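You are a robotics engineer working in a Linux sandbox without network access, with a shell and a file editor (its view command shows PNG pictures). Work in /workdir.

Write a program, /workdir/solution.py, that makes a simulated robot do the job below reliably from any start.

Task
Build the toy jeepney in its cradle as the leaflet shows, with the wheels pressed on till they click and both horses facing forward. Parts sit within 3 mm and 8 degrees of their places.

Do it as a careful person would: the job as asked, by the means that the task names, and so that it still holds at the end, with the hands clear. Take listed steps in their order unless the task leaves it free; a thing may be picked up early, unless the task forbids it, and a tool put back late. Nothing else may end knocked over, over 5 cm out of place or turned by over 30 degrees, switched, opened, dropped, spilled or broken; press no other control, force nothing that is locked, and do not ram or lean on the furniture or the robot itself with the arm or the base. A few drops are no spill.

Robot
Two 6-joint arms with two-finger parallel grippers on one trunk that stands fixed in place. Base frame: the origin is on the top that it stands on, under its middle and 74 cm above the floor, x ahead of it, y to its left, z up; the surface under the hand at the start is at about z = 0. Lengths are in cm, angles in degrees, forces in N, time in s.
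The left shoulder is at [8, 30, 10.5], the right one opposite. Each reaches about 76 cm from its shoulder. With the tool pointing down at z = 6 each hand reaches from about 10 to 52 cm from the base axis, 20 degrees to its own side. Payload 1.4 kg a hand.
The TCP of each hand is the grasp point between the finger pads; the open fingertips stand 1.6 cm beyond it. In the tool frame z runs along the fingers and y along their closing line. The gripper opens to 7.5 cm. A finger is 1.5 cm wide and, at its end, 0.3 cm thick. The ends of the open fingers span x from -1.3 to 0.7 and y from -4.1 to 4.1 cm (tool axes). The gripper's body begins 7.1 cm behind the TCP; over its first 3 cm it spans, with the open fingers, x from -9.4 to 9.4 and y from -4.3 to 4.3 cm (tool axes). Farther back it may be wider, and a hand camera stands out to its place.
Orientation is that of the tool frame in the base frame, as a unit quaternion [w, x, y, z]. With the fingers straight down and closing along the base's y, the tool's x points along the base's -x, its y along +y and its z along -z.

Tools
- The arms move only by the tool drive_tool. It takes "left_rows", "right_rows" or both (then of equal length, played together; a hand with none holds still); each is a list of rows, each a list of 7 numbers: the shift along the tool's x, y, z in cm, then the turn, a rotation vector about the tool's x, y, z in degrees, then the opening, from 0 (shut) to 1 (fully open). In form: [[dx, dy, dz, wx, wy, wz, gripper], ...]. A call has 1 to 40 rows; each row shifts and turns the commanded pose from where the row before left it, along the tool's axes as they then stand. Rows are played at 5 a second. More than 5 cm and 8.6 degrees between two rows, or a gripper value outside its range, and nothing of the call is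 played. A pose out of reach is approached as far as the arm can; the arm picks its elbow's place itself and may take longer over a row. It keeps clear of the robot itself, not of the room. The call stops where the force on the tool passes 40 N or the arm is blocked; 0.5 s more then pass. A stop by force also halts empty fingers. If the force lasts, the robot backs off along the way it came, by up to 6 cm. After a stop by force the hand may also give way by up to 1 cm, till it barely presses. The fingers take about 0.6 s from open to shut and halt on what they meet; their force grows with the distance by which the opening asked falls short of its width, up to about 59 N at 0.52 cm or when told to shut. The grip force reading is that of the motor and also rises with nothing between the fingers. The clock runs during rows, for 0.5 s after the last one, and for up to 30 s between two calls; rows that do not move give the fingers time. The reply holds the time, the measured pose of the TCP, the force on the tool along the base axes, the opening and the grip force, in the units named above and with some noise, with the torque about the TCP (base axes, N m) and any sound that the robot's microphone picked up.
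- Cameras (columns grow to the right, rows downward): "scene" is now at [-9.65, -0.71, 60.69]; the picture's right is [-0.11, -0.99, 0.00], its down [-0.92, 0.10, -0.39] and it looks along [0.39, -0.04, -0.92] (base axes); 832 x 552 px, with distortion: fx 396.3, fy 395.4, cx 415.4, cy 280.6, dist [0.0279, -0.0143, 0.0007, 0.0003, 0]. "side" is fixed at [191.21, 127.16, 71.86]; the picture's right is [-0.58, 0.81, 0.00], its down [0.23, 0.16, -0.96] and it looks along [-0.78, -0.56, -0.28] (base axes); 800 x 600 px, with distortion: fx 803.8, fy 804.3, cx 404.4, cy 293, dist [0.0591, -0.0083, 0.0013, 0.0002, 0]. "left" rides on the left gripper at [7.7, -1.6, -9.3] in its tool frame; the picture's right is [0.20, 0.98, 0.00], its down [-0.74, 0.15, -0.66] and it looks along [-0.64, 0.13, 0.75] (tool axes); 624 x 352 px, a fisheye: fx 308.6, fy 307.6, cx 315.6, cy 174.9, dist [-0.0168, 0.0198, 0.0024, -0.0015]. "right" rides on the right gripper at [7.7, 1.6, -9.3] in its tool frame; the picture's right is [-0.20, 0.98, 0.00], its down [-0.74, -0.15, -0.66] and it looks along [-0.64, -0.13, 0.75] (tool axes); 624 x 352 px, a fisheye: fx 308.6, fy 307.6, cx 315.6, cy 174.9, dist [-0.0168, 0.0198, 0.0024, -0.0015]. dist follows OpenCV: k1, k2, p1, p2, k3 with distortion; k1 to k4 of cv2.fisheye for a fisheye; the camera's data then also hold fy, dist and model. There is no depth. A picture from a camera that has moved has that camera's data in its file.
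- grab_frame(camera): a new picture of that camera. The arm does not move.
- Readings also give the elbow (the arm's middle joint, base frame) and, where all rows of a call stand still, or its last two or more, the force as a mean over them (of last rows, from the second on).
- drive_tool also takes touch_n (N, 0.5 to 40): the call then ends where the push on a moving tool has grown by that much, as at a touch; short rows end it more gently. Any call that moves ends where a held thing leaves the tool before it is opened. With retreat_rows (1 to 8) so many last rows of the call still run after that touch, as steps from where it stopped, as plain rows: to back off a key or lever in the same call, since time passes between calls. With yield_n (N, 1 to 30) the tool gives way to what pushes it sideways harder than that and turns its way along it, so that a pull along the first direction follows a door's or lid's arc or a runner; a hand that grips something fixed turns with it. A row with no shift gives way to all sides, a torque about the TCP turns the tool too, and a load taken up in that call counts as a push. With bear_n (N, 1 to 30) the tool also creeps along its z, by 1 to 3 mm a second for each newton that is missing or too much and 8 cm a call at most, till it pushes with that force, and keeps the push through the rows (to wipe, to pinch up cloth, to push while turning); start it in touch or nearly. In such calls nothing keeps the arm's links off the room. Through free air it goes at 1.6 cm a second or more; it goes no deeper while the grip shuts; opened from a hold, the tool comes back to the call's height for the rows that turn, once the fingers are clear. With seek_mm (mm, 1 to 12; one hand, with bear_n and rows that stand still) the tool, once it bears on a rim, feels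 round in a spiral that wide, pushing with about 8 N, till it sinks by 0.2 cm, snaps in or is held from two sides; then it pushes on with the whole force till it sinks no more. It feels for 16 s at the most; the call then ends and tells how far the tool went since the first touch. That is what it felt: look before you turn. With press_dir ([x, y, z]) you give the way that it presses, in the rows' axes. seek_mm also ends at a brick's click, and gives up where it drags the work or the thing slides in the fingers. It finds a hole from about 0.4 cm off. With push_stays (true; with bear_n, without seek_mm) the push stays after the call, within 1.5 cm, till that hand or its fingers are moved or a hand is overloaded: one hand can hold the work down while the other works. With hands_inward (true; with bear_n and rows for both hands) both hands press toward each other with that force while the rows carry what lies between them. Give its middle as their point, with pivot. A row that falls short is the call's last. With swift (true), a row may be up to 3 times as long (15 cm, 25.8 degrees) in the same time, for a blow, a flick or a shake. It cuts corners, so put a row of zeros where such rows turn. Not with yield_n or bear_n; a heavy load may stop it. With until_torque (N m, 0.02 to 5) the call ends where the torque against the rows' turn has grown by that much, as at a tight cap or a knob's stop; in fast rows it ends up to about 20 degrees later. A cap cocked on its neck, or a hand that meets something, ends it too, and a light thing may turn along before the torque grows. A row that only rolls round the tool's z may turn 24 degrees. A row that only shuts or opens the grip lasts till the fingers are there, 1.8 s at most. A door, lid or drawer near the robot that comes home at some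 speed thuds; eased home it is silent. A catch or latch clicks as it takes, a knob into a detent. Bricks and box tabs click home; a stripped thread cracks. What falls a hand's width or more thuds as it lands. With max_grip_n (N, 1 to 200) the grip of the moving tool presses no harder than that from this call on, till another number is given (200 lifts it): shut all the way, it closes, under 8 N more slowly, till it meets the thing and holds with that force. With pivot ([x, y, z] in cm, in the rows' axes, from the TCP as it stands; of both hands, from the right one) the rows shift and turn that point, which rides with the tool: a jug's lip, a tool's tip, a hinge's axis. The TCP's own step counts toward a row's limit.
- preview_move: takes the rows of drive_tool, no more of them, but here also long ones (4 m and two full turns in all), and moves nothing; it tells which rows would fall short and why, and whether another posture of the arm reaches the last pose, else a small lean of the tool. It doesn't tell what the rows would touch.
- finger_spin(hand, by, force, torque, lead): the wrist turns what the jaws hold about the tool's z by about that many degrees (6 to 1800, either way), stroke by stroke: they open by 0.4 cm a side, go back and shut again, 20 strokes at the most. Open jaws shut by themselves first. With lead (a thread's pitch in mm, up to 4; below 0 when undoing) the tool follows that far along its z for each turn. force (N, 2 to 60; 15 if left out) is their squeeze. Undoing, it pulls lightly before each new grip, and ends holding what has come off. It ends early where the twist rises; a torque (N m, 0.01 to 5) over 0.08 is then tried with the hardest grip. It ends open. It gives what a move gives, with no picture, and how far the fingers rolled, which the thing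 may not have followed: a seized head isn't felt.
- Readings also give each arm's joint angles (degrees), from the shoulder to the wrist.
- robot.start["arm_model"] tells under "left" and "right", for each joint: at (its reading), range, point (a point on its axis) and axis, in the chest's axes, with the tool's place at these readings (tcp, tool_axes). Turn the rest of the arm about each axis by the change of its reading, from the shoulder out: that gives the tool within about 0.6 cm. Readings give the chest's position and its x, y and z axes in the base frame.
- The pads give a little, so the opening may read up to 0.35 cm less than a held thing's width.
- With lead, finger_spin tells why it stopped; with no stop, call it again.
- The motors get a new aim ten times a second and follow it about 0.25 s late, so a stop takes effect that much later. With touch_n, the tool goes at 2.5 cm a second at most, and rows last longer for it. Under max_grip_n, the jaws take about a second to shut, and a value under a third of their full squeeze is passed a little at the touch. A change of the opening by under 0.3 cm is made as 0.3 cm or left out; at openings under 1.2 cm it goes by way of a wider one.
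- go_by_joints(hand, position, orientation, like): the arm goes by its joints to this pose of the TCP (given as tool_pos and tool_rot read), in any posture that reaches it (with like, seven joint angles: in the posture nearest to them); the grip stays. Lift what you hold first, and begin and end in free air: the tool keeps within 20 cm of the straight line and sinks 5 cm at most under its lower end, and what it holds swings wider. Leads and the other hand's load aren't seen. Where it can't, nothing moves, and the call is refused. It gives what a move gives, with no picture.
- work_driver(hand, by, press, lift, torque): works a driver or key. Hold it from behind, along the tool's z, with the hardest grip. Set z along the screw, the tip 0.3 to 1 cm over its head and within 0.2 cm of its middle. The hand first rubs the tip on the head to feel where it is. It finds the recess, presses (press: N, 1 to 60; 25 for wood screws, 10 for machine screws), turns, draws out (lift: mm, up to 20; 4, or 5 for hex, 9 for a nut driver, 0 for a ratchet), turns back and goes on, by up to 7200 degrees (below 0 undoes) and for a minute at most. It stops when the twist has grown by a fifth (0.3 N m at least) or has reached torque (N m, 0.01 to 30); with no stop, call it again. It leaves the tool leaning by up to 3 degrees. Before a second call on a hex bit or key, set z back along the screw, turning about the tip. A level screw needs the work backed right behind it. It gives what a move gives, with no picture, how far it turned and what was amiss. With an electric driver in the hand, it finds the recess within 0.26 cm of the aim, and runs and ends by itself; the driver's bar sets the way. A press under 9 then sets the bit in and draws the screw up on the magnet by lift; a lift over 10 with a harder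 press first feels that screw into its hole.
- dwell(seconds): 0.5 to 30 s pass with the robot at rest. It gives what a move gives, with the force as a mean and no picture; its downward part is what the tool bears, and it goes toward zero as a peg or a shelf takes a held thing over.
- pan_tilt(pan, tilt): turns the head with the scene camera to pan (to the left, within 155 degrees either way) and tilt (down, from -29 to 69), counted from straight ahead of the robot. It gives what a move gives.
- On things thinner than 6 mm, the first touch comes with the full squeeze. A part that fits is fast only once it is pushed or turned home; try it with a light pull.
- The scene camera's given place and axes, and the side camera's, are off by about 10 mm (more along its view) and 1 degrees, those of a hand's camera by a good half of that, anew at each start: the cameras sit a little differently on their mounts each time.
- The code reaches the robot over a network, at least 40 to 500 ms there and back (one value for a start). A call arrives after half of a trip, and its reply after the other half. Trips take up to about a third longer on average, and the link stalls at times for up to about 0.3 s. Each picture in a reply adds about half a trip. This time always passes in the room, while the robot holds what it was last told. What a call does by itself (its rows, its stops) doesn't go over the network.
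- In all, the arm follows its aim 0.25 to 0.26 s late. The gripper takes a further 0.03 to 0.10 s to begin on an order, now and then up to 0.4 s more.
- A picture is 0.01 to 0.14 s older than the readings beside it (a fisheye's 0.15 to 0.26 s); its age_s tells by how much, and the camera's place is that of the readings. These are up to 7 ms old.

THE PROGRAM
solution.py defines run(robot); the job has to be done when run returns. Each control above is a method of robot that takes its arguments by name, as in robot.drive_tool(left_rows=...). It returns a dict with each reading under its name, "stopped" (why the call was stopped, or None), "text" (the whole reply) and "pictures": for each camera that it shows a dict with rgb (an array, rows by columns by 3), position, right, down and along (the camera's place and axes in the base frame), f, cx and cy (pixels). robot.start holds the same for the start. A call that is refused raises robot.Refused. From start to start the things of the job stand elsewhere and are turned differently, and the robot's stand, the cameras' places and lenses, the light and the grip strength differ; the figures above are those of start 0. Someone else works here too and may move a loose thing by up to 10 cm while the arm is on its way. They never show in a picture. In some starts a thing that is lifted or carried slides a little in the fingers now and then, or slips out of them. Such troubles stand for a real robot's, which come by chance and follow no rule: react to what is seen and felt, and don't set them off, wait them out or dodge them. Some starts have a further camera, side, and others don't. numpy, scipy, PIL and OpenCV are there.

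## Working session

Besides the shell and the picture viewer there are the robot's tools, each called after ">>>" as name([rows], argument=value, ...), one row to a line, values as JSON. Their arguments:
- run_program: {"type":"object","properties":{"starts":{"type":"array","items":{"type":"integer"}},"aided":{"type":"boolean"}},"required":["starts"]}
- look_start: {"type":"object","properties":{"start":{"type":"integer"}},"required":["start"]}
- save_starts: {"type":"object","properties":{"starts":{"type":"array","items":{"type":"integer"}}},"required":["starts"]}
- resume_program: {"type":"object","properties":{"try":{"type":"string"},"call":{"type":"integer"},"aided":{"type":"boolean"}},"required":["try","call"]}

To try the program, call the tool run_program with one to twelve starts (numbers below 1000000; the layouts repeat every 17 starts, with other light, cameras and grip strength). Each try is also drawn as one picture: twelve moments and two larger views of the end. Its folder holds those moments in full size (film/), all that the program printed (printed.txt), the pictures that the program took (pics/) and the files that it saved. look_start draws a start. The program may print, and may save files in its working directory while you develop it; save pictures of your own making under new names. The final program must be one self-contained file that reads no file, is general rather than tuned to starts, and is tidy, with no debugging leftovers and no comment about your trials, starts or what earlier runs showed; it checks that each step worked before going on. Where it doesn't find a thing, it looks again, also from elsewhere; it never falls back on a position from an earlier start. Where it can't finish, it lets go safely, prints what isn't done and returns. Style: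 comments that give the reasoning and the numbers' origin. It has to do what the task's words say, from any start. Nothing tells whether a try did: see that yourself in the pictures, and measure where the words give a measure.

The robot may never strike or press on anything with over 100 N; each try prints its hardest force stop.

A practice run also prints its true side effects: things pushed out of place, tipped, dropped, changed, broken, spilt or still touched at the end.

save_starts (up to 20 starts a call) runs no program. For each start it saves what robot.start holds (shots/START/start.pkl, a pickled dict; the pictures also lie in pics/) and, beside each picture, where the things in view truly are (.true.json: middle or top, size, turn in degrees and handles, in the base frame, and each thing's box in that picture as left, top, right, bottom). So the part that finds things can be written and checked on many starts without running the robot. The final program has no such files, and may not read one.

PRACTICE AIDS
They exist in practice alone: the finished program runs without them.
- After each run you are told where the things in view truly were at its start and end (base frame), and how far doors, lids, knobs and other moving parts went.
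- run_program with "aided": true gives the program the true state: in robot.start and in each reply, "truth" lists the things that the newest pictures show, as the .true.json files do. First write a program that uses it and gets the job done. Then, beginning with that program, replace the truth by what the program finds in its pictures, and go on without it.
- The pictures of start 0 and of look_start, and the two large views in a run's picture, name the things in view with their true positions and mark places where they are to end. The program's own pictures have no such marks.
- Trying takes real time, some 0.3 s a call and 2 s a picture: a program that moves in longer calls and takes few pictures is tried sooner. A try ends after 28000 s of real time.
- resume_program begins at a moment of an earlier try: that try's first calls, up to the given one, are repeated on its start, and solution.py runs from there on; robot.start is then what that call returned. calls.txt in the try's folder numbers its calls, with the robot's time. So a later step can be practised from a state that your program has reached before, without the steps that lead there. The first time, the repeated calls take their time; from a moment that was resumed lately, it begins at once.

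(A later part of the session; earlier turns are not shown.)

```bash
cd /workdir && cat src/n_builder.py
```

```text
# ----------------------------------------------------------------------------------------------
# The work.
# ----------------------------------------------------------------------------------------------
JUST_GRIPPED = spread((0.06, 0.03, 0.05), (0.7, 1.5, 0.7))
CARRIED = spread((0.05, 0.005, 0.04), (0.1, 1, 0.1))
TOUCHED = spread((0.06, 0.06, 0), (0, 0, 0.4))      # the play of the chassis in its cradle
PECKS = 15          # a part mostly goes in at the first or second
JEEPNEY_BODY = Shape([box(-5.7, 12.3, -4.3, 4.3, 4, 12.1, ANY), box(-4.2, 8.6, -2.6, 2.6, 12, 14, ANY)])
WALLS = ("windscreen", "panel")     # what the roof lies on
BOARD_SLIDE = 3.5   # cm; well within the 5 cm that count as out of place
EASY_REACH = 62     # cm from an arm's foot; a grip reaches 68 cm at most, and then only at a slant


def foot_of(part):
    """Half the length and width of a part's underside."""
    return np.abs(part.shape.solids[0][0][:, :2]).max(0)


def as_left(part):
    """The doubt about a part that has been let go of: it may lean, or rest on a rim with one end."""
    return spread((0.15, 0.15, 0.22), (*np.minimum(0.25 / foot_of(part)[::-1] / DEG, 3.5), 1.5))


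class Builder(Scout):
    def __init__(self, robot):
        super().__init__(robot)
        self.seats, self.built = dict(self.steps()), set()
        self.failed, self.dragged, self.drawn, self.nudged = [], collections.defaultdict(list), False, False

    # ---- Taking a part ----

    def sight(self, arm, part):
        """Makes sure that the part, and the board that it may be in, are where they were."""
        before, found = part.pose, self.look(arm, part)
        for thing in part.chain:
            if found[thing] is False and thing is not self.chassis:
                thing.lost = True
                raise Setback(f"the {thing.kind} is not where it was")
        if np.linalg.norm(untwist(inv(before) @ part.pose) / spread(2.5, 25)) > 1:
            raise Setback(f"the {part.kind} has been moved")

    def approach(self, arm, part, aim, opening):
        """Goes to the pose aim(), which follows the part. A part that may have been moved or is
        known only roughly is first looked at from higher up."""
        doubt = np.trace(self.world.belief.doubt(self.world.belief.between(arm.hand, part)[1])[:3, :3])
        if part.holder is None or doubt > 0.4 ** 2:
            for higher in (shift(5 * UP) @ aim(), shift(2 * UP) @ aim() @ shift(0, 0, -5)):
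                q, room = arm.hand.posture(higher)
                if room > 3 * DEG and Space(self.world, arm.hand, max(opening, 4)).clearance(q)[0] > 1:
                    arm.travel(q, max(opening, 4))
                    self.sight(arm, part)
                    break
        q, room = arm.hand.posture(aim())
        if room < -1 * DEG:
            raise Setback("out of reach")
        arm.travel(q, opening)
        self.sight(arm, part)

    def grip(self, move):
        arm, part, opening = self.arms[move.hand], move.part, move.opening

        def aim(back=0):
            return part.pose @ move.grip @ move.skew @ shift(0, 0, -back)

        def check_the_way():        # a look may have shifted the aim
            space = Space(self.world, arm.hand, opening, [part], other_parked=True)
            if np.isinf(pose_costs(space, aim()[None], move.width, opening, LIFT, 2)[0]):
                raise Setback(f"the {part.kind} can't be taken as planned")
        self.approach(arm, part, lambda: arm.stood_off(aim()), opening)
        check_the_way()
        arm.settle(arm.stood_off(aim()), 0.6)
        arm.glide(aim(STAND_OFF / 2))
        self.sight(arm, part)
        check_the_way()
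        arm.settle(aim(STAND_OFF / 2), 0.3)
        if arm.glide(aim(), 0.7) or arm.miss(aim()) > 0.8:
            arm.glide(arm.stood_off(aim()))
            raise Setback(f"something is in the way of the {part.kind}")
        arm.open_to(0)
        trace("gripped", self, arm, move)
        # The pads give a little. A horse that is taken lengthwise may be met at its tail or its rump.
        if abs(arm.width - move.width + 0.1) > (0.6 if part.kind == "horse" and move.width > 1 else 0.4):
            arm.let_go(opening)
            part.loosen(NUDGED[0])
            part.lost = not self.look(arm, part)[part]
            raise Setback(f"the fingers did not close on the {part.kind}")
        arm.held_width = arm.width
        askew = spread((0.15, 0, 0.15), (0, 4, 0)) * np.linalg.norm(rotvec(move.skew[:3, :3])) / (15 * DEG)
        part.gripped_by(arm.hand, move.grip, JUST_GRIPPED + askew)
        if np.linalg.norm(arm.force) > 9:
            arm.relax()

    def pick(self, move):
        arm, part, holder = self.arms[move.hand], move.part, move.part.holder
        self.grip(move)
        if part.kind == "windscreen" and holder is self.boards[1] and not self.drawn:
            self.drawn = self.draw_board(arm, holder)
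        arm.glide(shift(LIFT) @ arm.hand.pose, 0.5)
        self.look(arm, part)

    def draw_board(self, arm, board):
        """The horse at the far end of the left board may be within reach only of a skewed grip. If so,
        the board is slid nearer by the windscreen, which is gripped but still in its slot."""
        world, start, middle, horse = self.world, board.local, board.pose[:3, 3], self.stock[1][3]
        space, way = Space(world, arm.hand, arm.width, [arm.load, board]), unit((arm.hand.links.foot - middle) * (1, 1, 0))

        def slide(share, veer, yaw):
            return shift(middle + share * BOARD_SLIDE * rot(veer * DEG * UP) @ way) @ flat(0, 0, share * yaw * DEG) @ shift(-middle)

        def is_free(*how):
            path = np.array([slide(share, *how) for share in (0.4, 0.7, 1)])
            q, room = arm.hand.postures(np.array([*path, shift(LIFT) @ path[-1]]) @ arm.hand.pose)
            skin = np.vstack([apply(T @ start, board.shape.skin) for T in path])
            return room.min() > 2 * DEG and space.clearance(q).min() > 0.3 and gaps(skin, np.zeros(len(skin)), space.bodies).min() > 0.8

        def cost_of_horse(T):
            board.local = T @ start
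            cost, board.local = Planner(world, horse, [arm.load]).take.min(), start
            return min(cost, 20)
        as_it_is = cost_of_horse(np.eye(4)) if horse.known and horse.holder is board else 0
        options = [(cost_of_horse(slide(1, *how)), how) for how in itertools.product((0, -25, -50, 25), (0, -10, 10))
                   if as_it_is > 2.3 and is_free(*how)]
        trace("board", as_it_is, np.array([(cost, *how) for cost, how in sorted(options)[:3]]))
        if not options or min(options)[0] > as_it_is - 0.5:
            return False
        before = arm.hand.pose
        arm.glide(slide(1, *min(options)[1]) @ before, 0.4)
        moved_by = arm.hand.pose @ inv(before)
        board.local = flat(*apply(moved_by, middle)[:2], yaw_of(moved_by)) @ shift(-middle * (1, 1, 0)) @ start
        board.loosen(spread((0.35, 0.35, 0), (0, 0, 2.5)))      # the slot has play
        return True

    def drag(self, part):
        """Draws a far part nearer, pressing on its edge with about 5 N, or first clears the way for
        that. False if there is no call for it, or no means."""
        place, skin = part.pose[:3, 3], apply(part.pose, part.shape.skin)
        hand = min(self.arms, key=lambda hand: np.linalg.norm(hand.links.foot - place))
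        if part.holder is not None or np.linalg.norm(hand.links.foot - place) < EASY_REACH or len(self.dragged[part]) > 5:
            return False
        gain, touch, pull = plan_drag(self.world, hand, part, self.dragged[part])
        way = unit(hand.links.foot - place)
        blockers = [thing for cm in range(2, 8) for thing in self.waiting(part)
                    if gaps(skin + cm * way, np.zeros(len(skin)), [(thing.shape, thing.pose)]).min() < 0.8]
        if gain < 3.5 and blockers and (self.clear_away(blockers[0], [place, place + 6 * way]) or self.drag(blockers[0])):
            return True
        if not gain:
            return False
        arm = self.use(hand)
        self.dragged[part].append(touch[:3, 3])
        trace("drag", gain, (part.pose @ touch)[:3, 3], pull, untwist(touch))
        self.approach(arm, part, lambda: shift(2.5 * UP + 1.5 * unit(pull)) @ part.pose @ touch, 0)
        arm.glide(shift(0.8 * UP) @ part.pose @ touch)
        self.sight(arm, part)
        arm.settle(shift(0.6 * UP) @ part.pose @ touch, 0.2)
        down = arm.line_to(part.pose @ touch, 0.4)
        along = arm.line_to(shift(pull) @ part.pose @ touch, 0.6, down[-1])
        up = arm.line_to(shift(pull + 3 * UP) @ part.pose @ touch, 1.0, along[-1])
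        arm.play(down + [arm.leading(T, -5 * UP) for T in down[-1:] * 3 + along] + up)
        part.local, part.lost = shift(pull) @ part.local, True
        return True

    # ---- Setting it down ----

    def turned_to_suit(self, arm, seat):
        """The seat, with the held part turned the way that suits the hand best; None if none does."""
        part = arm.load
        turns = same_looking_turns(part.kind)
        cost = pose_costs(Space(self.world, arm.hand, OPEN, [part], other_parked=True), seat_pose(seat) @ turns @ inv(part.local),
                          arm.width, arm.width + SPARE_TO_LEAVE, way_out_of(seat), 1)
        return seat._replace(local=seat.local @ turns[cost.argmin()]) if np.isfinite(cost.min()) else None

    def place(self, arm, seat):
        """Brings the held part into the seat, looking and feeling; it is still held at the end."""
        part, seating = arm.load, Seating(arm, seat)
        watch = [part] + [seat.holder] * (seat.holder is not None)
        q, room = arm.hand.postures(np.array([shift(up * UP) @ seating.aim(gap)
                                              for gap, up in ((seating.above + 0.7, 0.8), (1.5, 3), (1.5, 0))]))
        arm.travel(q[np.argmax(np.minimum(Space(self.world, arm.hand, arm.width).clearance(q), 0.4) - (room < 0))])
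        part.loosen(CARRIED)
        if self.look(arm, *watch).get(seat.holder) is False and seat.holder is not self.chassis:
            seat.holder.lost = True
            raise Setback(f"the {seat.holder.kind} is not where it was")
        arm.glide(seating.aim(seating.above), 0.6)
        if seat.holder is None:
            lead = arm.lead
            seating.lower(-0.8)     # till it meets the table, whose height is known less well than a seat's
            if arm.force @ UP > 9:      # or else the opened fingers would spring down
                arm.play([arm.command_for(arm.hand.pose, lead)])
            return
        for _ in range(PECKS // 3):
            self.look(arm, *watch)
            seating.hover()
            if any(seating.peck() for _ in range(3)):
                return
            arm.play(seating.lifted())
            part.loosen(CARRIED)
            seat.holder.loosen(TOUCHED)
        raise Misfit(f"the {part.kind} does not go into its place")

    def release(self, arm, seat):
        """Lets go, draws back, and tells whether the part sits in its seat."""
        part, clicked = arm.load, abs(way_out_of(seat) @ UP) < 0.5
        if seat.holder is None:
            part.hand_to(None, spread((0.1, 0.1, 0.15), 2))
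        else:
            part.put(seat.holder, seat.local, IN_SLOT if clicked else as_left(part))
            seat.holder.loosen(TOUCHED)
        arm.let_go(arm.width + SPARE_TO_LEAVE + 0.1)
        if clicked:
            self.look(arm)
            return True
        return self.sits(part, seat, arm.shoot())

    def sits(self, part, seat, shot):
        """Whether the part stands in its seat. If this picture leaves a doubt, more are taken, of its
        broad side. The roof's place along the body shows only from there."""
        eyes, seen = [], False
        for k in range(3):
            seen |= bool(self.study(shot, part)[part])
            trace("left", self, part, seat)
            if seen and (seat.holder is None or ((k or part is not self.roof) and self.gauge(part, seat, 1.5 * (k < 2)))):
                return True
            if k < 2:
                eyes.append(shot.hand.camera.pose[:3, 3])
                shot = self.view(apply(part.pose, part.shape.centre), [part], eyes, part.pose[:3, foot_of(part).argmin()])
        part.lost = not seen
        return False

    def gauge(self, part, seat, sigmas):
        """Whether the part is upright with all its foot down, by so many sigmas; a corner on a rim
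        would be 0.74 cm up. Slots keep most parts within the tolerance. Nothing does so for the roof,
        and it carries the sign, so it has to be laid nearer."""
        T, rows = self.world.belief.between(seat.holder, part)
        home = max(seat.local @ same_looking_turns(part.kind), key=lambda X: np.sum(X[:3, :3] * T[:3, :3]))
        step, aside = untwist(inv(home) @ T), (apply(inv(home) @ T, part.shape.centre) - part.shape.centre)[:2]
        corners = [(*foot_of(part) * signs, 0) for signs in itertools.product(SIDES, SIDES)]
        gauges = np.vstack([np.c_[np.tile(UP, (4, 1)), np.cross(corners, UP)] / 0.37, np.eye(6)[3:] / (7 * DEG)])
        doubt = np.sqrt(self.world.belief.doubt(gauges @ rows).diagonal())
        off_place = np.linalg.norm(aside) / 0.21 if part is self.roof and part not in self.built else np.abs(aside).max() / 0.27
        trace("corners", gauges @ step, "|", doubt, "|", aside)
        if max(off_place, *np.abs(gauges @ step) + sigmas * doubt) > 1:
            return False
        part.put(seat.holder, home @ flat(step[0], step[1], step[5]), IN_SLOT)
        return True

    # ---- The steps ----

    def carry_out(self, move):
        """Makes a move; gives the seat in which the part then sits."""
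        trace("move", self, move)
        arm, part, seat = self.use(move.hand), move.part, move.seat
        self.failed.append(move)        # until it has worked
        roof_again = part is self.roof and part.holder is seat.holder is self.chassis
        # The panels lean freely, so the roof can slip aside with them. They would fall over if it
        # were lifted off; so the first try is to draw it back as it lies.
        self.nudged = roof_again and not self.nudged and \
            np.abs(untwist(inv(seat.local) @ part.local)[2:] / spread(0.2, (3, 1.2, 5))[2:]).max() < 1
        if self.nudged:
            self.grip(move)
            self.look(arm, part, seat.holder)
            seating = Seating(arm, seat)
            seating.centre(seating.aim(seating.short + 0.05))
        else:
            if arm.load is not part:
                self.pick(move)
            if roof_again:
                self.failed.pop()
                raise Misfit("the roof does not lie right on the walls")
            seat = self.turned_to_suit(arm, seat)
            if seat is None:
                raise Setback(f"the {part.kind} sits in the fingers otherwise than planned")
            self.place(arm, seat)
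        if not self.release(arm, seat):
            raise Setback(f"the {part.kind} does not sit right")
        self.failed.pop()
        return move.seat

    def waiting(self, besides):
        """The parts that are not yet built in."""
        return [thing for thing in self.world.things if thing.known and thing.kind in FACES and thing is not besides
                and thing.holder in (None, *self.boards.values())]

    def clear_away(self, part, places):
        """Makes a move that takes the part away from these places, or else gives False."""
        move = Planner(self.world, part, keep_off=places, failed=self.failed).to_stop()
        if np.isfinite(move.cost):
            self.carry_out(move)
        return np.isfinite(move.cost)

    def fetch_early(self, part):
        """The jeepney's body will be in the way of a hand that reaches low over it. A part that
        would then be hard to take is moved now to where it won't be."""
        for _ in range(3):
            with contextlib.suppress(Setback):
                self.take_stock(part.chain)
                now = Planner(self.world, part, failed=self.failed)
                with self.world.fence([(JEEPNEY_BODY, self.chassis.pose)]):
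                    later = Planner(self.world, part)
                    trace("early", part.kind, now.take.min(), later.take.min())
                    if later.take.min() < max(2.3, now.take.min() + 1):
                        return
                    later.take, later.skew, later.opening = now.take, now.skew, now.opening
                    move = later.to_stop()
                if np.isfinite(move.cost):
                    self.carry_out(move)
                return

    def in_the_way(self, part, seat):
        """The waiting part, nearest first, without which this one could be taken and set in place."""
        places = np.array([part.pose[:3, 3], seat_pose(seat)[:3, 3]])

        def distance(thing):
            return cKDTree(apply(thing.pose, thing.shape.skin)).query(places)[0].min()
        near = sorted((thing for thing in self.waiting(part) if distance(thing) < 16), key=distance)

        def possible(without):
            planner = Planner(self.world, part, without)
            return np.isfinite(planner.take.min() + planner.leaves(seat).min())
        if near and not possible(()) and possible(near):
            return next((thing for thing in near if possible([thing])), near[0])
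        return None

    def take_stock(self, needed):
        for thing in self.world.things:
            if not thing.known and all(link.known for link in thing.chain[:-1]):
                if thing in needed or thing not in self.missing:
                    self.search(thing)
                if thing in needed and not thing.known:
                    raise Impasse(f"the {thing.kind} was not found")

    def advance(self, part, seat):
        """Does the next thing that brings the part nearer to its seat. True once it sits there."""
        held, places = self.left.load or self.right.load, [seat_pose(seat)[:3, 3], part.pose[:3, 3]]
        covers = [thing for thing in (self.sign, self.roof) if part.kind in WALLS and self.chassis in thing.chain[:-1]]
        if held in (None, part) and seat.holder.known and not covers:
            planner = Planner(self.world, part, failed=self.failed)
            if planner.take.min() > 6 and self.drag(part):
                return False
            move = planner.next_move(seat)
            if np.isfinite(move.cost):
                return self.carry_out(move).local is seat.local
        other = held or next(iter(covers), None) or self.in_the_way(part, seat)
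        self.built.discard(other)
        if not (other and (self.clear_away(other, places) or self.drag(other))):
            part.lost = held is None
            raise Impasse(f"there is no way to bring the {part.kind} to its place")
        return False

    def mount(self, part):
        """Gives up after many tries, or when no plan is found thrice, with a fresh look in between.
        The parts next to the seat are checked after a misfit, and whenever the roof is to cover them."""
        seat, reason, impasses, in_doubt = self.seats[part], "it took too many moves", 0, part is self.roof
        for _ in range(20):
            try:
                if not (self.left.load or self.right.load):
                    self.take_stock(part.chain + seat.holder.chain)
                if in_doubt and part.holder is not self.chassis:
                    self.make_good(self.neighbours(part))
                    in_doubt = False
                elif self.advance(part, seat):
                    self.built.add(part)
                    return
            except Setback as setback:
                reason = str(setback)
                trace("SETBACK", reason)
                impasses += isinstance(setback, Impasse)
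                if impasses == 3:
                    break
                in_doubt |= isinstance(setback, Misfit) or (part is self.roof and part.holder is self.chassis)
        raise Defeat(reason)

    def neighbours(self, part):
        """The parts built in next to this one's seat. Wheels can't shift once they have clicked."""
        skin = apply(seat_pose(self.seats[part]), part.shape.skin)
        return [other for other, seat in self.seats.items() if other in self.built and other.kind != "wheel"
                and gaps(skin, np.zeros(len(skin)), [(other.shape, seat_pose(seat))]).min() < 0.7]

    def still_sits(self, part):
        seat = self.seats[part]
        if part in self.built and part.known:
            part.loosen(as_left(part))
            for _ in range(3):
                with contextlib.suppress(Setback):
                    return self.sits(part, seat, self.view(apply(part.pose, part.shape.centre), [part]))
        return False

    def make_good(self, parts):
        """Looks at these parts again, and sets right what later steps have disturbed, until all pass.
        The roof hides too much of the walls to judge them; but if it lies right, they stand right."""
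        for _ in range(8):
            shown = [part for part in parts if part.kind not in WALLS or self.roof.holder is not self.chassis]
            for part in self.built.intersection(shown):     # lest they mislead as landmarks
                part.loosen(as_left(part))
            wrong = next((part for part in shown if not self.still_sits(part)), None)
            if wrong is None:
                return
            trace("WRONG", wrong.kind)
            self.built.discard(wrong)
            self.mount(wrong)
        raise Defeat("the parts keep getting disturbed")

    def clear_hands(self):
        """Sets down what is still held, and parks the arms."""
        for arm, _ in itertools.product(self.arms.values(), range(3)):
            with contextlib.suppress(Setback):
                if arm.load:
                    self.clear_away(arm.load, [])
                if np.abs(arm.q - arm.hand.parking).max() > 0.1:
                    arm.travel(arm.hand.parking)

    def steps(self):
        """The leaflet's steps: each part with its seat."""
        def on(holder, x, y, z):
            return Seat(holder, shift(x, y, z), LIFT)
        chassis, stock = self.chassis, self.stock
        steps = [(stock[side][k], Seat(chassis, flat(x, side * 5.05, (1 - side) * np.pi / 2, AXLE_Z), np.array([0, side * 1.5, 0])))
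                 for side in (1, -1) for k, x in enumerate(AXLES_X)]
        steps += [(bench, on(chassis, 5.7, side * 1.95, DECK)) for bench, side in zip(self.benches, SIDES)]
        steps += [(stock[1][4], on(chassis, -4.39, 0, DECK)), (self.bonnet, on(chassis, -8.76, 0, DECK))]
        steps += [(stock[side][2], on(chassis, 4.19, side * 3.55, DECK)) for side in SIDES]
        steps += [(self.roof, on(chassis, 3.3, 0, 10.41)), (self.sign, on(self.roof, -7.08, 0, 1.16))]
        return steps + [(stock[side][3], on(self.bonnet, -1.79, side * 1.6, 3.31)) for side in SIDES]


def run(robot):
    builder = Builder(robot)
    parts = list(builder.seats)
    builder.survey()
    try:
        for part in parts:
            trace("step", builder, parts.index(part))
            if part is parts[8]:        # the first panel
                for small in parts[-3:]:
                    builder.fetch_early(small)
            builder.mount(part)
        # All but wheels and benches stand loosely where the hand has gone on working.
        trace("step", builder, 14)
        builder.make_good(parts[6:])
        print("The jeepney is built.")
    except Defeat as defeat:
        left = ", ".join(part.kind for part in parts if part not in builder.built)
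        print(f"Stopped, as {defeat}. Not in place: {left or 'none, but the last check was not finished'}.")
    builder.clear_hands()
```

```bash
cd /workdir && cat src/f_world.py src/m_seat.py
```

```text
# ----------------------------------------------------------------------------------------------
# The world: which things there are, finding them in pictures, and following them.
# ----------------------------------------------------------------------------------------------
Shot = collections.namedtuple("Shot", "hand q width view")

KEY_COLOUR = {"leaflet": PAPER, "chassis": BLACK, "left board": WOOD, "right board": WOOD, "roof": BLUE,
              "bonnet": RED, "bench": GREEN, "sign": CREAM, "wheel": BLACK, "panel": YELLOW, "windscreen": RED,
              "horse": GLINT}
LOOK_ALIKE_TURNED = ("bench", "sign", "panel", "windscreen")     # by half a turn about z
ON_TABLE = spread((2, 2, 0.03), (0.2, 0.2, 12))
MODEL_ERROR = np.diag(spread(0.015, 0.1) ** 2)      # what no number of pictures averages out
SIZE_ERROR = 0.04       # cm; blur swells or shrinks an outline, which passes for a change of distance
NUDGED = [spread((0.25, 0.25, 0.1), (1, 1, 2)), spread((1, 1, 0.3), (3, 3, 10))]
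SLID = [spread((0.3, 0.02, 0.3), (0.5, 6, 0.5)), spread((0.8, 0.05, 0.8), (2, 20, 2))]
GOOD_SCORE = 0.35
# Plain shapes fit on scraps of other things, so they have to fit better to count as found.
SCORE_TO_FIND = collections.defaultdict(lambda: 0.42, sign=0.62, bench=0.5, horse=0.5, leaflet=0.55)


def quaternion_pose(reading, name):
    return pose(Rotation.from_quat(np.roll(reading[name + "_tool_rot"], -1)).as_matrix(), reading[name + "_tool_pos"])


class World:
    def __init__(self, start):
        self.belief, self.things, self.hands, self.fenced_off = Belief(), [], {}, []
        for name in ("left", "right"):
            hand = self.hands[name] = Hand(self.belief, start["arm_model"][name])
            picture = start["pictures"][name]
            axes = Rotation.from_matrix(np.c_[picture["right"], picture["down"], picture["along"]]).as_matrix()
            hand.name, hand.tints = name, []
            View(picture, hand.tints)
            hand.camera = Thing(self.belief, "camera")
            hand.camera.put(hand, inv(quaternion_pose(start, name)) @ pose(axes, picture["position"]), spread(0.5, 0.6))
        self.fixtures = [(POLE, np.eye(4))] + [(FOOT, shift(hand.links.foot)) for hand in self.hands.values()]

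    def add(self, kind):
        self.things.append(Thing(self.belief, kind))
        return self.things[-1]

    def bodies(self, without=()):
        return self.fixtures + [(t.shape, t.pose) for t in self.things if t.known and t not in without]

    def obstacles(self, without=()):
        """A thing that is lost may well be about where it was, so that place is shunned too."""
        things = [t for t in self.things if t.placed and not any(link in without for link in t.chain)]
        return self.fixtures + self.fenced_off + [(t.shape, t.pose) for t in things]

    @contextlib.contextmanager
    def fence(self, bodies):
        """For a while, these count as obstacles too."""
        self.fenced_off = bodies
        try:
            yield
        finally:
            self.fenced_off = []

    def on_table(self, places, margin):
        """The table surely spans the outline round all that stands on it."""
        corners = np.vstack([apply(T, shape.skin) for shape, T in self.bodies()])
        outline = cv2.convexHull(corners[corners[:, 2] < 1.5, :2].astype(np.float32))
        return np.array([cv2.pointPolygonTest(outline, (float(x), float(y)), True) > margin for x, y, _ in places])

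    def scene(self, hand, without=()):
        """All that the hand's camera may see, in its frame."""
        to_camera, mount = inv(hand.camera.pose), inv(hand.camera.local)
        own = [(SLIDES, mount)] + [(hand.shape, mount)] * (hand not in without)
        return own + [(shape, to_camera @ T) for shape, T in self.bodies(without)]

    def match(self, shot, thing, more_doubt=0):
        shot.hand.stand_at(shot.q, shot.width)
        T, rows = self.belief.between(shot.hand.camera, thing)
        cov = self.belief.doubt(rows) + MODEL_ERROR + more_doubt
        sight = (thing.shape.centre - inv(T)[:3, 3]) * SIZE_ERROR / thing.shape.radius
        cov[:3, :3] += np.outer(sight, sight)
        scene = [(thing.shape, T)] + self.scene(shot.hand, [thing])
        match = Match(shot.view, scene, cov)
        match.rows, match.cov, match.scene = rows, cov, scene
        return match

    def track(self, shot, thing, match=None):
        """Corrects the belief by this picture. True if the thing is where it should be, False if
        it is not, None if the picture can't tell."""
        match = match or self.match(shot, thing)
        found = bool(match.score > GOOD_SCORE and match.surprise < 6)
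        trace("track", self, shot, thing, match, found)
        if found:
            self.belief.learn(match.rows, match.cov, match.step, match.info)
            return True
        # A board that has been moved still covers most of its old place; its long edges decide.
        if thing in self.hands.values() or not match.length:
            return None
        gone = match.length > 250 if thing.kind.endswith("board") else presence(shot.view, match.scene) < 0.5
        return False if gone else None

    def follow(self, shot, thing):
        """Tracks a thing that may have been nudged, or may have slid in the fingers. It takes a good
        view to make out that the chassis has moved in its cradle."""
        match = self.match(shot, thing)
        if match.length > 250 * (thing.kind == "chassis") and (match.score < 0.55 or match.surprise > 4):
            sigmas = SLID if isinstance(thing.holder, Hand) else NUDGED
            if thing.holder is None:        # on the table it stays level, and the cradle has little play
                sigmas = [sigma * (1, 1, 0, 0, 0, 1) for sigma in sigmas[:1 if thing.kind == "chassis" else 2]]
            other, sigma = max(((self.match(shot, thing, thing.noise(sigma)), sigma) for sigma in sigmas), key=lambda pair: pair[0].amount)
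            if other.score > max(0.45, match.score + (0.12 if match.surprise < 4 else -0.02)) and other.amount > 0.9 * match.amount:
                thing.loosen(sigma)
                match = None
        return self.track(shot, thing, match)

    def clearness(self, shot, thing):
        """The length (px) of the thing's edges that the picture should show."""
        shot.hand.stand_at(shot.q, shot.width)
        scene = [(thing.shape, inv(shot.hand.camera.pose) @ thing.pose)] + self.scene(shot.hand, [thing])
        return Edges(shot.view, scene, 3, most=60).length

    def track_in(self, shots, thing):
        """Tracks a thing through the clearest of these pictures."""
        for shot in sorted(shots, key=lambda shot: -self.clearness(shot, thing))[:4]:
            self.track(shot, thing)

    def read_sign(self, shot, sign):
        """Whether the sign's word can be read; if it stands on its head, the belief is set right."""
        shot.hand.stand_at(shot.q, shot.width)
        upright, inverted = lettering(shot.view, inv(shot.hand.camera.pose) @ sign.pose)
        legible = max(upright, inverted) > 0.62 and abs(upright - inverted) > 0.1
        trace("read", upright, inverted)
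        if legible and inverted > upright:
            sign.turn(pose(rot([np.pi, 0, 0]), 2 * sign.shape.centre))
        return legible

    def blobs(self, shot, thing):
        """Patches of the thing's colour that nothing known accounts for: (merit, place on the table)."""
        hand, view, stride = shot.hand, shot.view, 2
        hand.stand_at(shot.q, shot.width)
        camera, classes = hand.camera.pose, view.classes[0][::stride, ::stride]
        colour = KEY_COLOUR[thing.kind]
        mask = classes[..., colour] > 150
        if colour in (YELLOW, CREAM):
            mask &= classes[..., colour] > classes[..., WOOD]
        pixels = np.c_[columns, rows] * stride
        rays = view.rays(pixels)
        down = -(rays @ camera[2, :3])
        distance = (camera[2, 3] - thing.shape.centre[2]) / np.maximum(down, 1e-3)
        places = apply(camera, rays * distance[:, None])
        keep = np.flatnonzero(view.shows(pixels) & (np.linalg.norm(places[:, :2] - (25, 20), axis=1) < 85))
        expected = cast(self.scene(hand, [thing]), rays[keep])[2]
        taken = keep[(expected != TABLE) & ((expected != WOOD) | (colour in (WOOD, GLINT)))]
        known = np.zeros(mask.shape, np.uint8)      # with a rim, since known things are a little off
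        known[rows[taken], columns[taken]] = 1
        keep = keep[cv2.dilate(known, np.ones((3, 3)))[rows[keep], columns[keep]] == 0]
        mask = np.zeros(mask.shape, np.uint8)
        mask[rows[keep], columns[keep]] = 1
        labels = cv2.connectedComponents(cv2.dilate(mask, np.ones((3, 3))))[1][rows[keep], columns[keep]]
        sides = np.sort(thing.shape.hi.max(0) - thing.shape.lo.min(0))
        for label in np.flatnonzero(np.bincount(labels) > 5):
            i = keep[labels == label]
            share = (distance[i] ** 2).sum() * (stride / view.focal[0]) ** 2 / (sides[1] * sides[2])
            if 0.08 < share < 2.5:
                yield np.sqrt(len(i)) * min(share, 0.8, 0.8 / share), np.median(places[i, :2], axis=0)

    def fit_at(self, shot, thing, shape, place, rests):
        """The best match for a thing that lies near `place` in one of these ways, turned anyhow."""
        shot.hand.stand_at(shot.q, shot.width)
        others, rng, tries = self.scene(shot.hand, [thing]), np.random.default_rng(0), []
        (camera, by_camera), loose = shot.hand.camera.locate(), max(0.8, shape.radius / 5)
        for rest in rests:
            half_turn, turned = thing.kind in LOOK_ALIKE_TURNED and rest[2, 2] > 0.9, []
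            for yaw in np.arange(0, 180 if half_turn else 360, 30) * DEG:
                T = flat(*place, yaw) @ rest
                own = adjoint(pose(T[:3, :3].T))
                cov = own @ np.diag(spread((loose, loose, 0.1), (1, 1, 12)) ** 2) @ own.T
                cov += self.belief.doubt(adjoint(inv(T) @ camera) @ by_camera)
                step, merit, _ = rough_step(shot.view, [(shape, inv(camera) @ T)] + others, cov, rng)
                turned.append((merit, inv(camera) @ T @ twist(step), cov, rest))
            tries += sorted(turned, key=lambda t: -t[0])[:4]
        matches = []
        for _, T, cov, rest in tries:
            match = Match(shot.view, [(shape, T)] + others, cov / 3)
            T = camera @ match.pose @ inv(rest)
            eye, middle = camera[:3, 3], camera[:3] @ match.pose @ [*shape.centre, 1]
            middle = eye + (middle - eye) * (eye[2] - apply(rest, shape.centre)[2]) / (eye[2] - middle[2])
            match.shot, match.lying = shot, flat(*middle[:2], yaw_of(T)) @ rest
            matches.append(match)
        return max(matches, key=lambda match: match.evidence)

    def find(self, thing, shots, rests, shape=None, where=None):
        """Searches the pictures for a thing that lies on the table, at places that `where` allows.
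        Gives the score of the find, or 0."""
        thing.lost = True
        blobs = [(merit, k, place) for k, shot in enumerate(shots) for merit, place in self.blobs(shot, thing)
                 if where is None or where(place)]
        matches = []
        for _, k, place in sorted(blobs, key=lambda blob: -blob[0])[:8]:
            matches.append(self.fit_at(shots[k], thing, shape or thing.shape, place, rests))
            trace("fit", self, shots[k], thing, matches[-1], place)
            if sum(match.score > 0.5 for match in matches) > 1:
                break
        matches = [match for match in matches if match.score > SCORE_TO_FIND[thing.kind] and match.evidence > 1]
        best = max(matches, key=lambda match: match.evidence, default=None)
        if best is None:
            return 0
        thing.put(None, best.lying, ON_TABLE)
        best.shot.hand.stand_at(best.shot.q, best.shot.width)
        T, rows = self.belief.between(best.shot.hand.camera, thing)
        cov, info = self.belief.doubt(rows) + MODEL_ERROR, best.info / 4
        step = np.linalg.solve(np.linalg.inv(cov) + info, info @ untwist(inv(T) @ best.pose))
        self.belief.learn(rows, cov, step, info)
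        return best.score


# ----------------------------------------------------------------------------------------------
# Bringing a held part into its seat. The play there is 1.5 mm, and friction leaves the arm about
# as far from where it is sent. So the part pecks at the seat, and each miss improves the next aim.
# ----------------------------------------------------------------------------------------------
def likeliest_hole(misses, sight, across, play):
    """The offset to try next, given those at which the part has met the rim; `across` projects onto
    the ways in which it can miss. Pictures err by 1 mm, and by 1.5 mm more along the line of sight."""
    errors = np.random.default_rng(0).standard_t(4, (250, 4))
    spots = (0.1 * errors[:, :3] + 0.15 * errors[:, 3:] * sight) @ across
    spots = np.vstack([sign * spots[np.linalg.norm(spots, axis=1) < 0.5] for sign in SIDES])
    chance = np.prod(1 - 0.9 * ramp(cdist(spots, misses @ across), 1.3 * play, 0.7 * play), axis=1)
    return spots[(ramp(cdist(spots, spots), 1.6 * play, 0.4 * play) @ chance).argmax()]


# How high the rim or the pegs stand over a seat, if not the 0.72 cm of most slots.
SEAT_DEPTH = {"roof": 0.55, "sign": 0.6, "bench": 0.82, "bonnet": 0.82}


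class Seating:
    def __init__(self, arm, seat):
        self.arm, self.seat, self.part, self.way = arm, seat, arm.load, unit(way_out_of(seat))
        self.on_axle = abs(self.way @ UP) < 0.5
        self.depth, self.play = (1.05, 0.19) if self.on_axle else (SEAT_DEPTH.get(self.part.kind, 0.72), 0.15)
        self.above = max(self.depth + 0.35, 1.1)
        self.aside, self.misses, self.lead, self.hovers = np.zeros(3), [], None, False
        # The camera sees a panel edge-on and can't tell well where its ends are. So it goes in toe
        # first, slides up to the slot's end and then lowers its heel, as one does by hand.
        on_chassis = seat.holder is not None and seat.holder.kind == "chassis"
        self.toe_first = on_chassis and self.part.kind == "panel"
        self.toe = toe = np.array([7.46 * np.sign(self.part.local[0, 0]) * self.toe_first, 0, 0])
        self.heel_up = shift(toe - 0.5 * unit(toe)) @ pose(rot(3 * DEG * np.cross(UP, unit(toe)))) @ shift(-toe)
        # Such a panel can't miss lengthwise, and nor can the roof.
        lengthwise = seat_pose(seat)[:3, 0] * (on_chassis and self.part.kind in ("panel", "roof"))
        self.across = np.eye(3) - np.outer(self.way, self.way) - np.outer(lengthwise, lengthwise)

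    def aim(self, gap, stance=None):
        """The tool's pose with the part `gap` cm short of its seat."""
        stance = self.heel_up if stance is None else stance
        return shift(gap * self.way + self.aside) @ seat_pose(self.seat) @ stance @ inv(self.part.local)

    def offset(self, q):
        """From the seat to the part, with the arm in this posture."""
        return apply(self.arm.hand.pose_at(q) @ self.part.local, self.toe) - apply(seat_pose(self.seat), self.toe)

    @property
    def short(self):
        return self.offset(self.arm.q) @ self.way

    def lower(self, to, stance=None):
        """Goes down in short steps, so as not to press hard on a rim. Gives how short it ends."""
        arm = self.arm
        for _ in range(6):
            before, step = self.short, min(self.short - to, 0.33)
            if step < 0.12 or self.way @ arm.force > 12:
                break
            arm.glide(self.aim(before - step, stance), 0.2)
            trace("seated", self, arm, self.seat)
            if before - self.short < step / 3:
                break
        return self.short

    def lifted(self):
        """Commands that draw the part straight out and bring it over the present aim."""
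        out = shift((self.above - self.short) * self.way) @ self.arm.hand.pose
        return [self.arm.command_for(T, self.lead) for T in (out, self.aim(self.above))]

    def hover(self):
        """Brings the part to rest over the present aim, and notes the arm's lead in free air."""
        self.arm.settle(self.aim(self.above - 0.05), 0.11)
        self.lead, self.hovers = self.arm.lead, True
        trace("hover", self, self.arm, self.seat)

    def peck(self):
        """One try; True if the part has gone home. Half of the arm's error at the rim is taken to
        come back the next time: the rest is chance."""
        arm, rise, self.hovers = self.arm, [self.arm.command] if self.hovers else self.lifted(), False
        arm.play(rise + between_poses(rise[-1], arm.command_for(self.aim(self.depth - 0.45), self.lead), 0.17, 1))
        trace("peck", self, arm, self.seat)
        met, error, way = arm.q, arm.lead - self.lead, self.way @ arm.reading[:3, :3]
        seems_in = not self.on_axle and self.short < self.depth - 0.1
        if self.press() if self.on_axle else seems_in and self.go_home():
            return True
        self.misses.append(met)
        self.lead += 0.5 * (error - np.r_[way * (error[:3] @ way), 0, 0, 0])
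        sight = unit(seat_pose(self.seat)[:3, 3] - arm.hand.camera.pose[:3, 3])
        self.aside = likeliest_hole(np.array([self.offset(q) for q in self.misses]), sight, self.across, self.play)
        if seems_in:        # where the tool was held up, the robot may have taken back its command
            arm.play(self.lifted())
            self.hover()
        return False

    def go_home(self):
        """Lowers the part to the bottom; False if it is held up, or has slid off the rim."""
        arm = self.arm
        if self.toe_first:
            if self.lower(0.2) > 0.47:
                return False
            slide = arm.line_to(shift(seat_pose(self.seat)[:3, :3] @ unit(self.toe) * 0.8) @ arm.hand.pose, 0.25)
            arm.play(slide + arm.line_to(self.aim(0.25, shift(0.3 * unit(self.toe))), 0.2, slide[-1]))
            trace("seated", self, arm, self.seat)
        # Where the part has met the rim, that tells its height better than the pictures do.
        rim = max((self.offset(q) @ self.way for q in self.misses), default=0)
        if self.lower(-0.05, np.eye(4)) > np.clip(max(rim - 0.45, self.depth - 0.42), 0.22, 0.45):
            return False
        astray = self.part.pose[:3, 3] - seat_pose(self.seat)[:3, 3] - self.aside
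        if np.linalg.norm(astray @ self.across) > 0.5:
            return False
        if not self.toe_first:
            self.centre(self.aim(self.short + 0.1))
            trace("seated", self, arm, self.seat)
        return True

    def centre(self, T):
        """On its way down, friction leads the arm up to 2 mm aside. That is made up before letting go:
        nothing stops the roof lengthwise, and the play of parts that sit on other parts adds up."""
        middle = apply(self.part.local, self.part.shape.centre)
        for _ in range(5 if self.part.kind == "roof" else 2):
            if np.linalg.norm((apply(T, middle) - apply(self.arm.hand.pose, middle))[:2]) > 0.07:
                self.arm.glide(T, 0.2)

    def press(self):
        """Pushes a wheel along its axle, harder and harder, until it is heard to click. Grip and cradle
        give 0.3 mm a newton or more; a wheel that stays shorter than that has missed the axle's tip,
        and a harder push would only tilt the chassis."""
        arm, unloaded, clicks = self.arm, self.arm.reading, self.arm.clicks
        for newtons, within in ((10, 0.25), (16, 0.15), (22, 0), (28, -0.15), (34, 0)):
            stopped = arm.lean(newtons, -self.way, unloaded)
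            trace("press", newtons, self.short, untwist(inv(unloaded) @ arm.reading) / spread(1, 1))
            if stopped or arm.clicks > clicks or not -1.2 < self.short < within:
                break
        arm.relax()
        return arm.clicks > clicks
```

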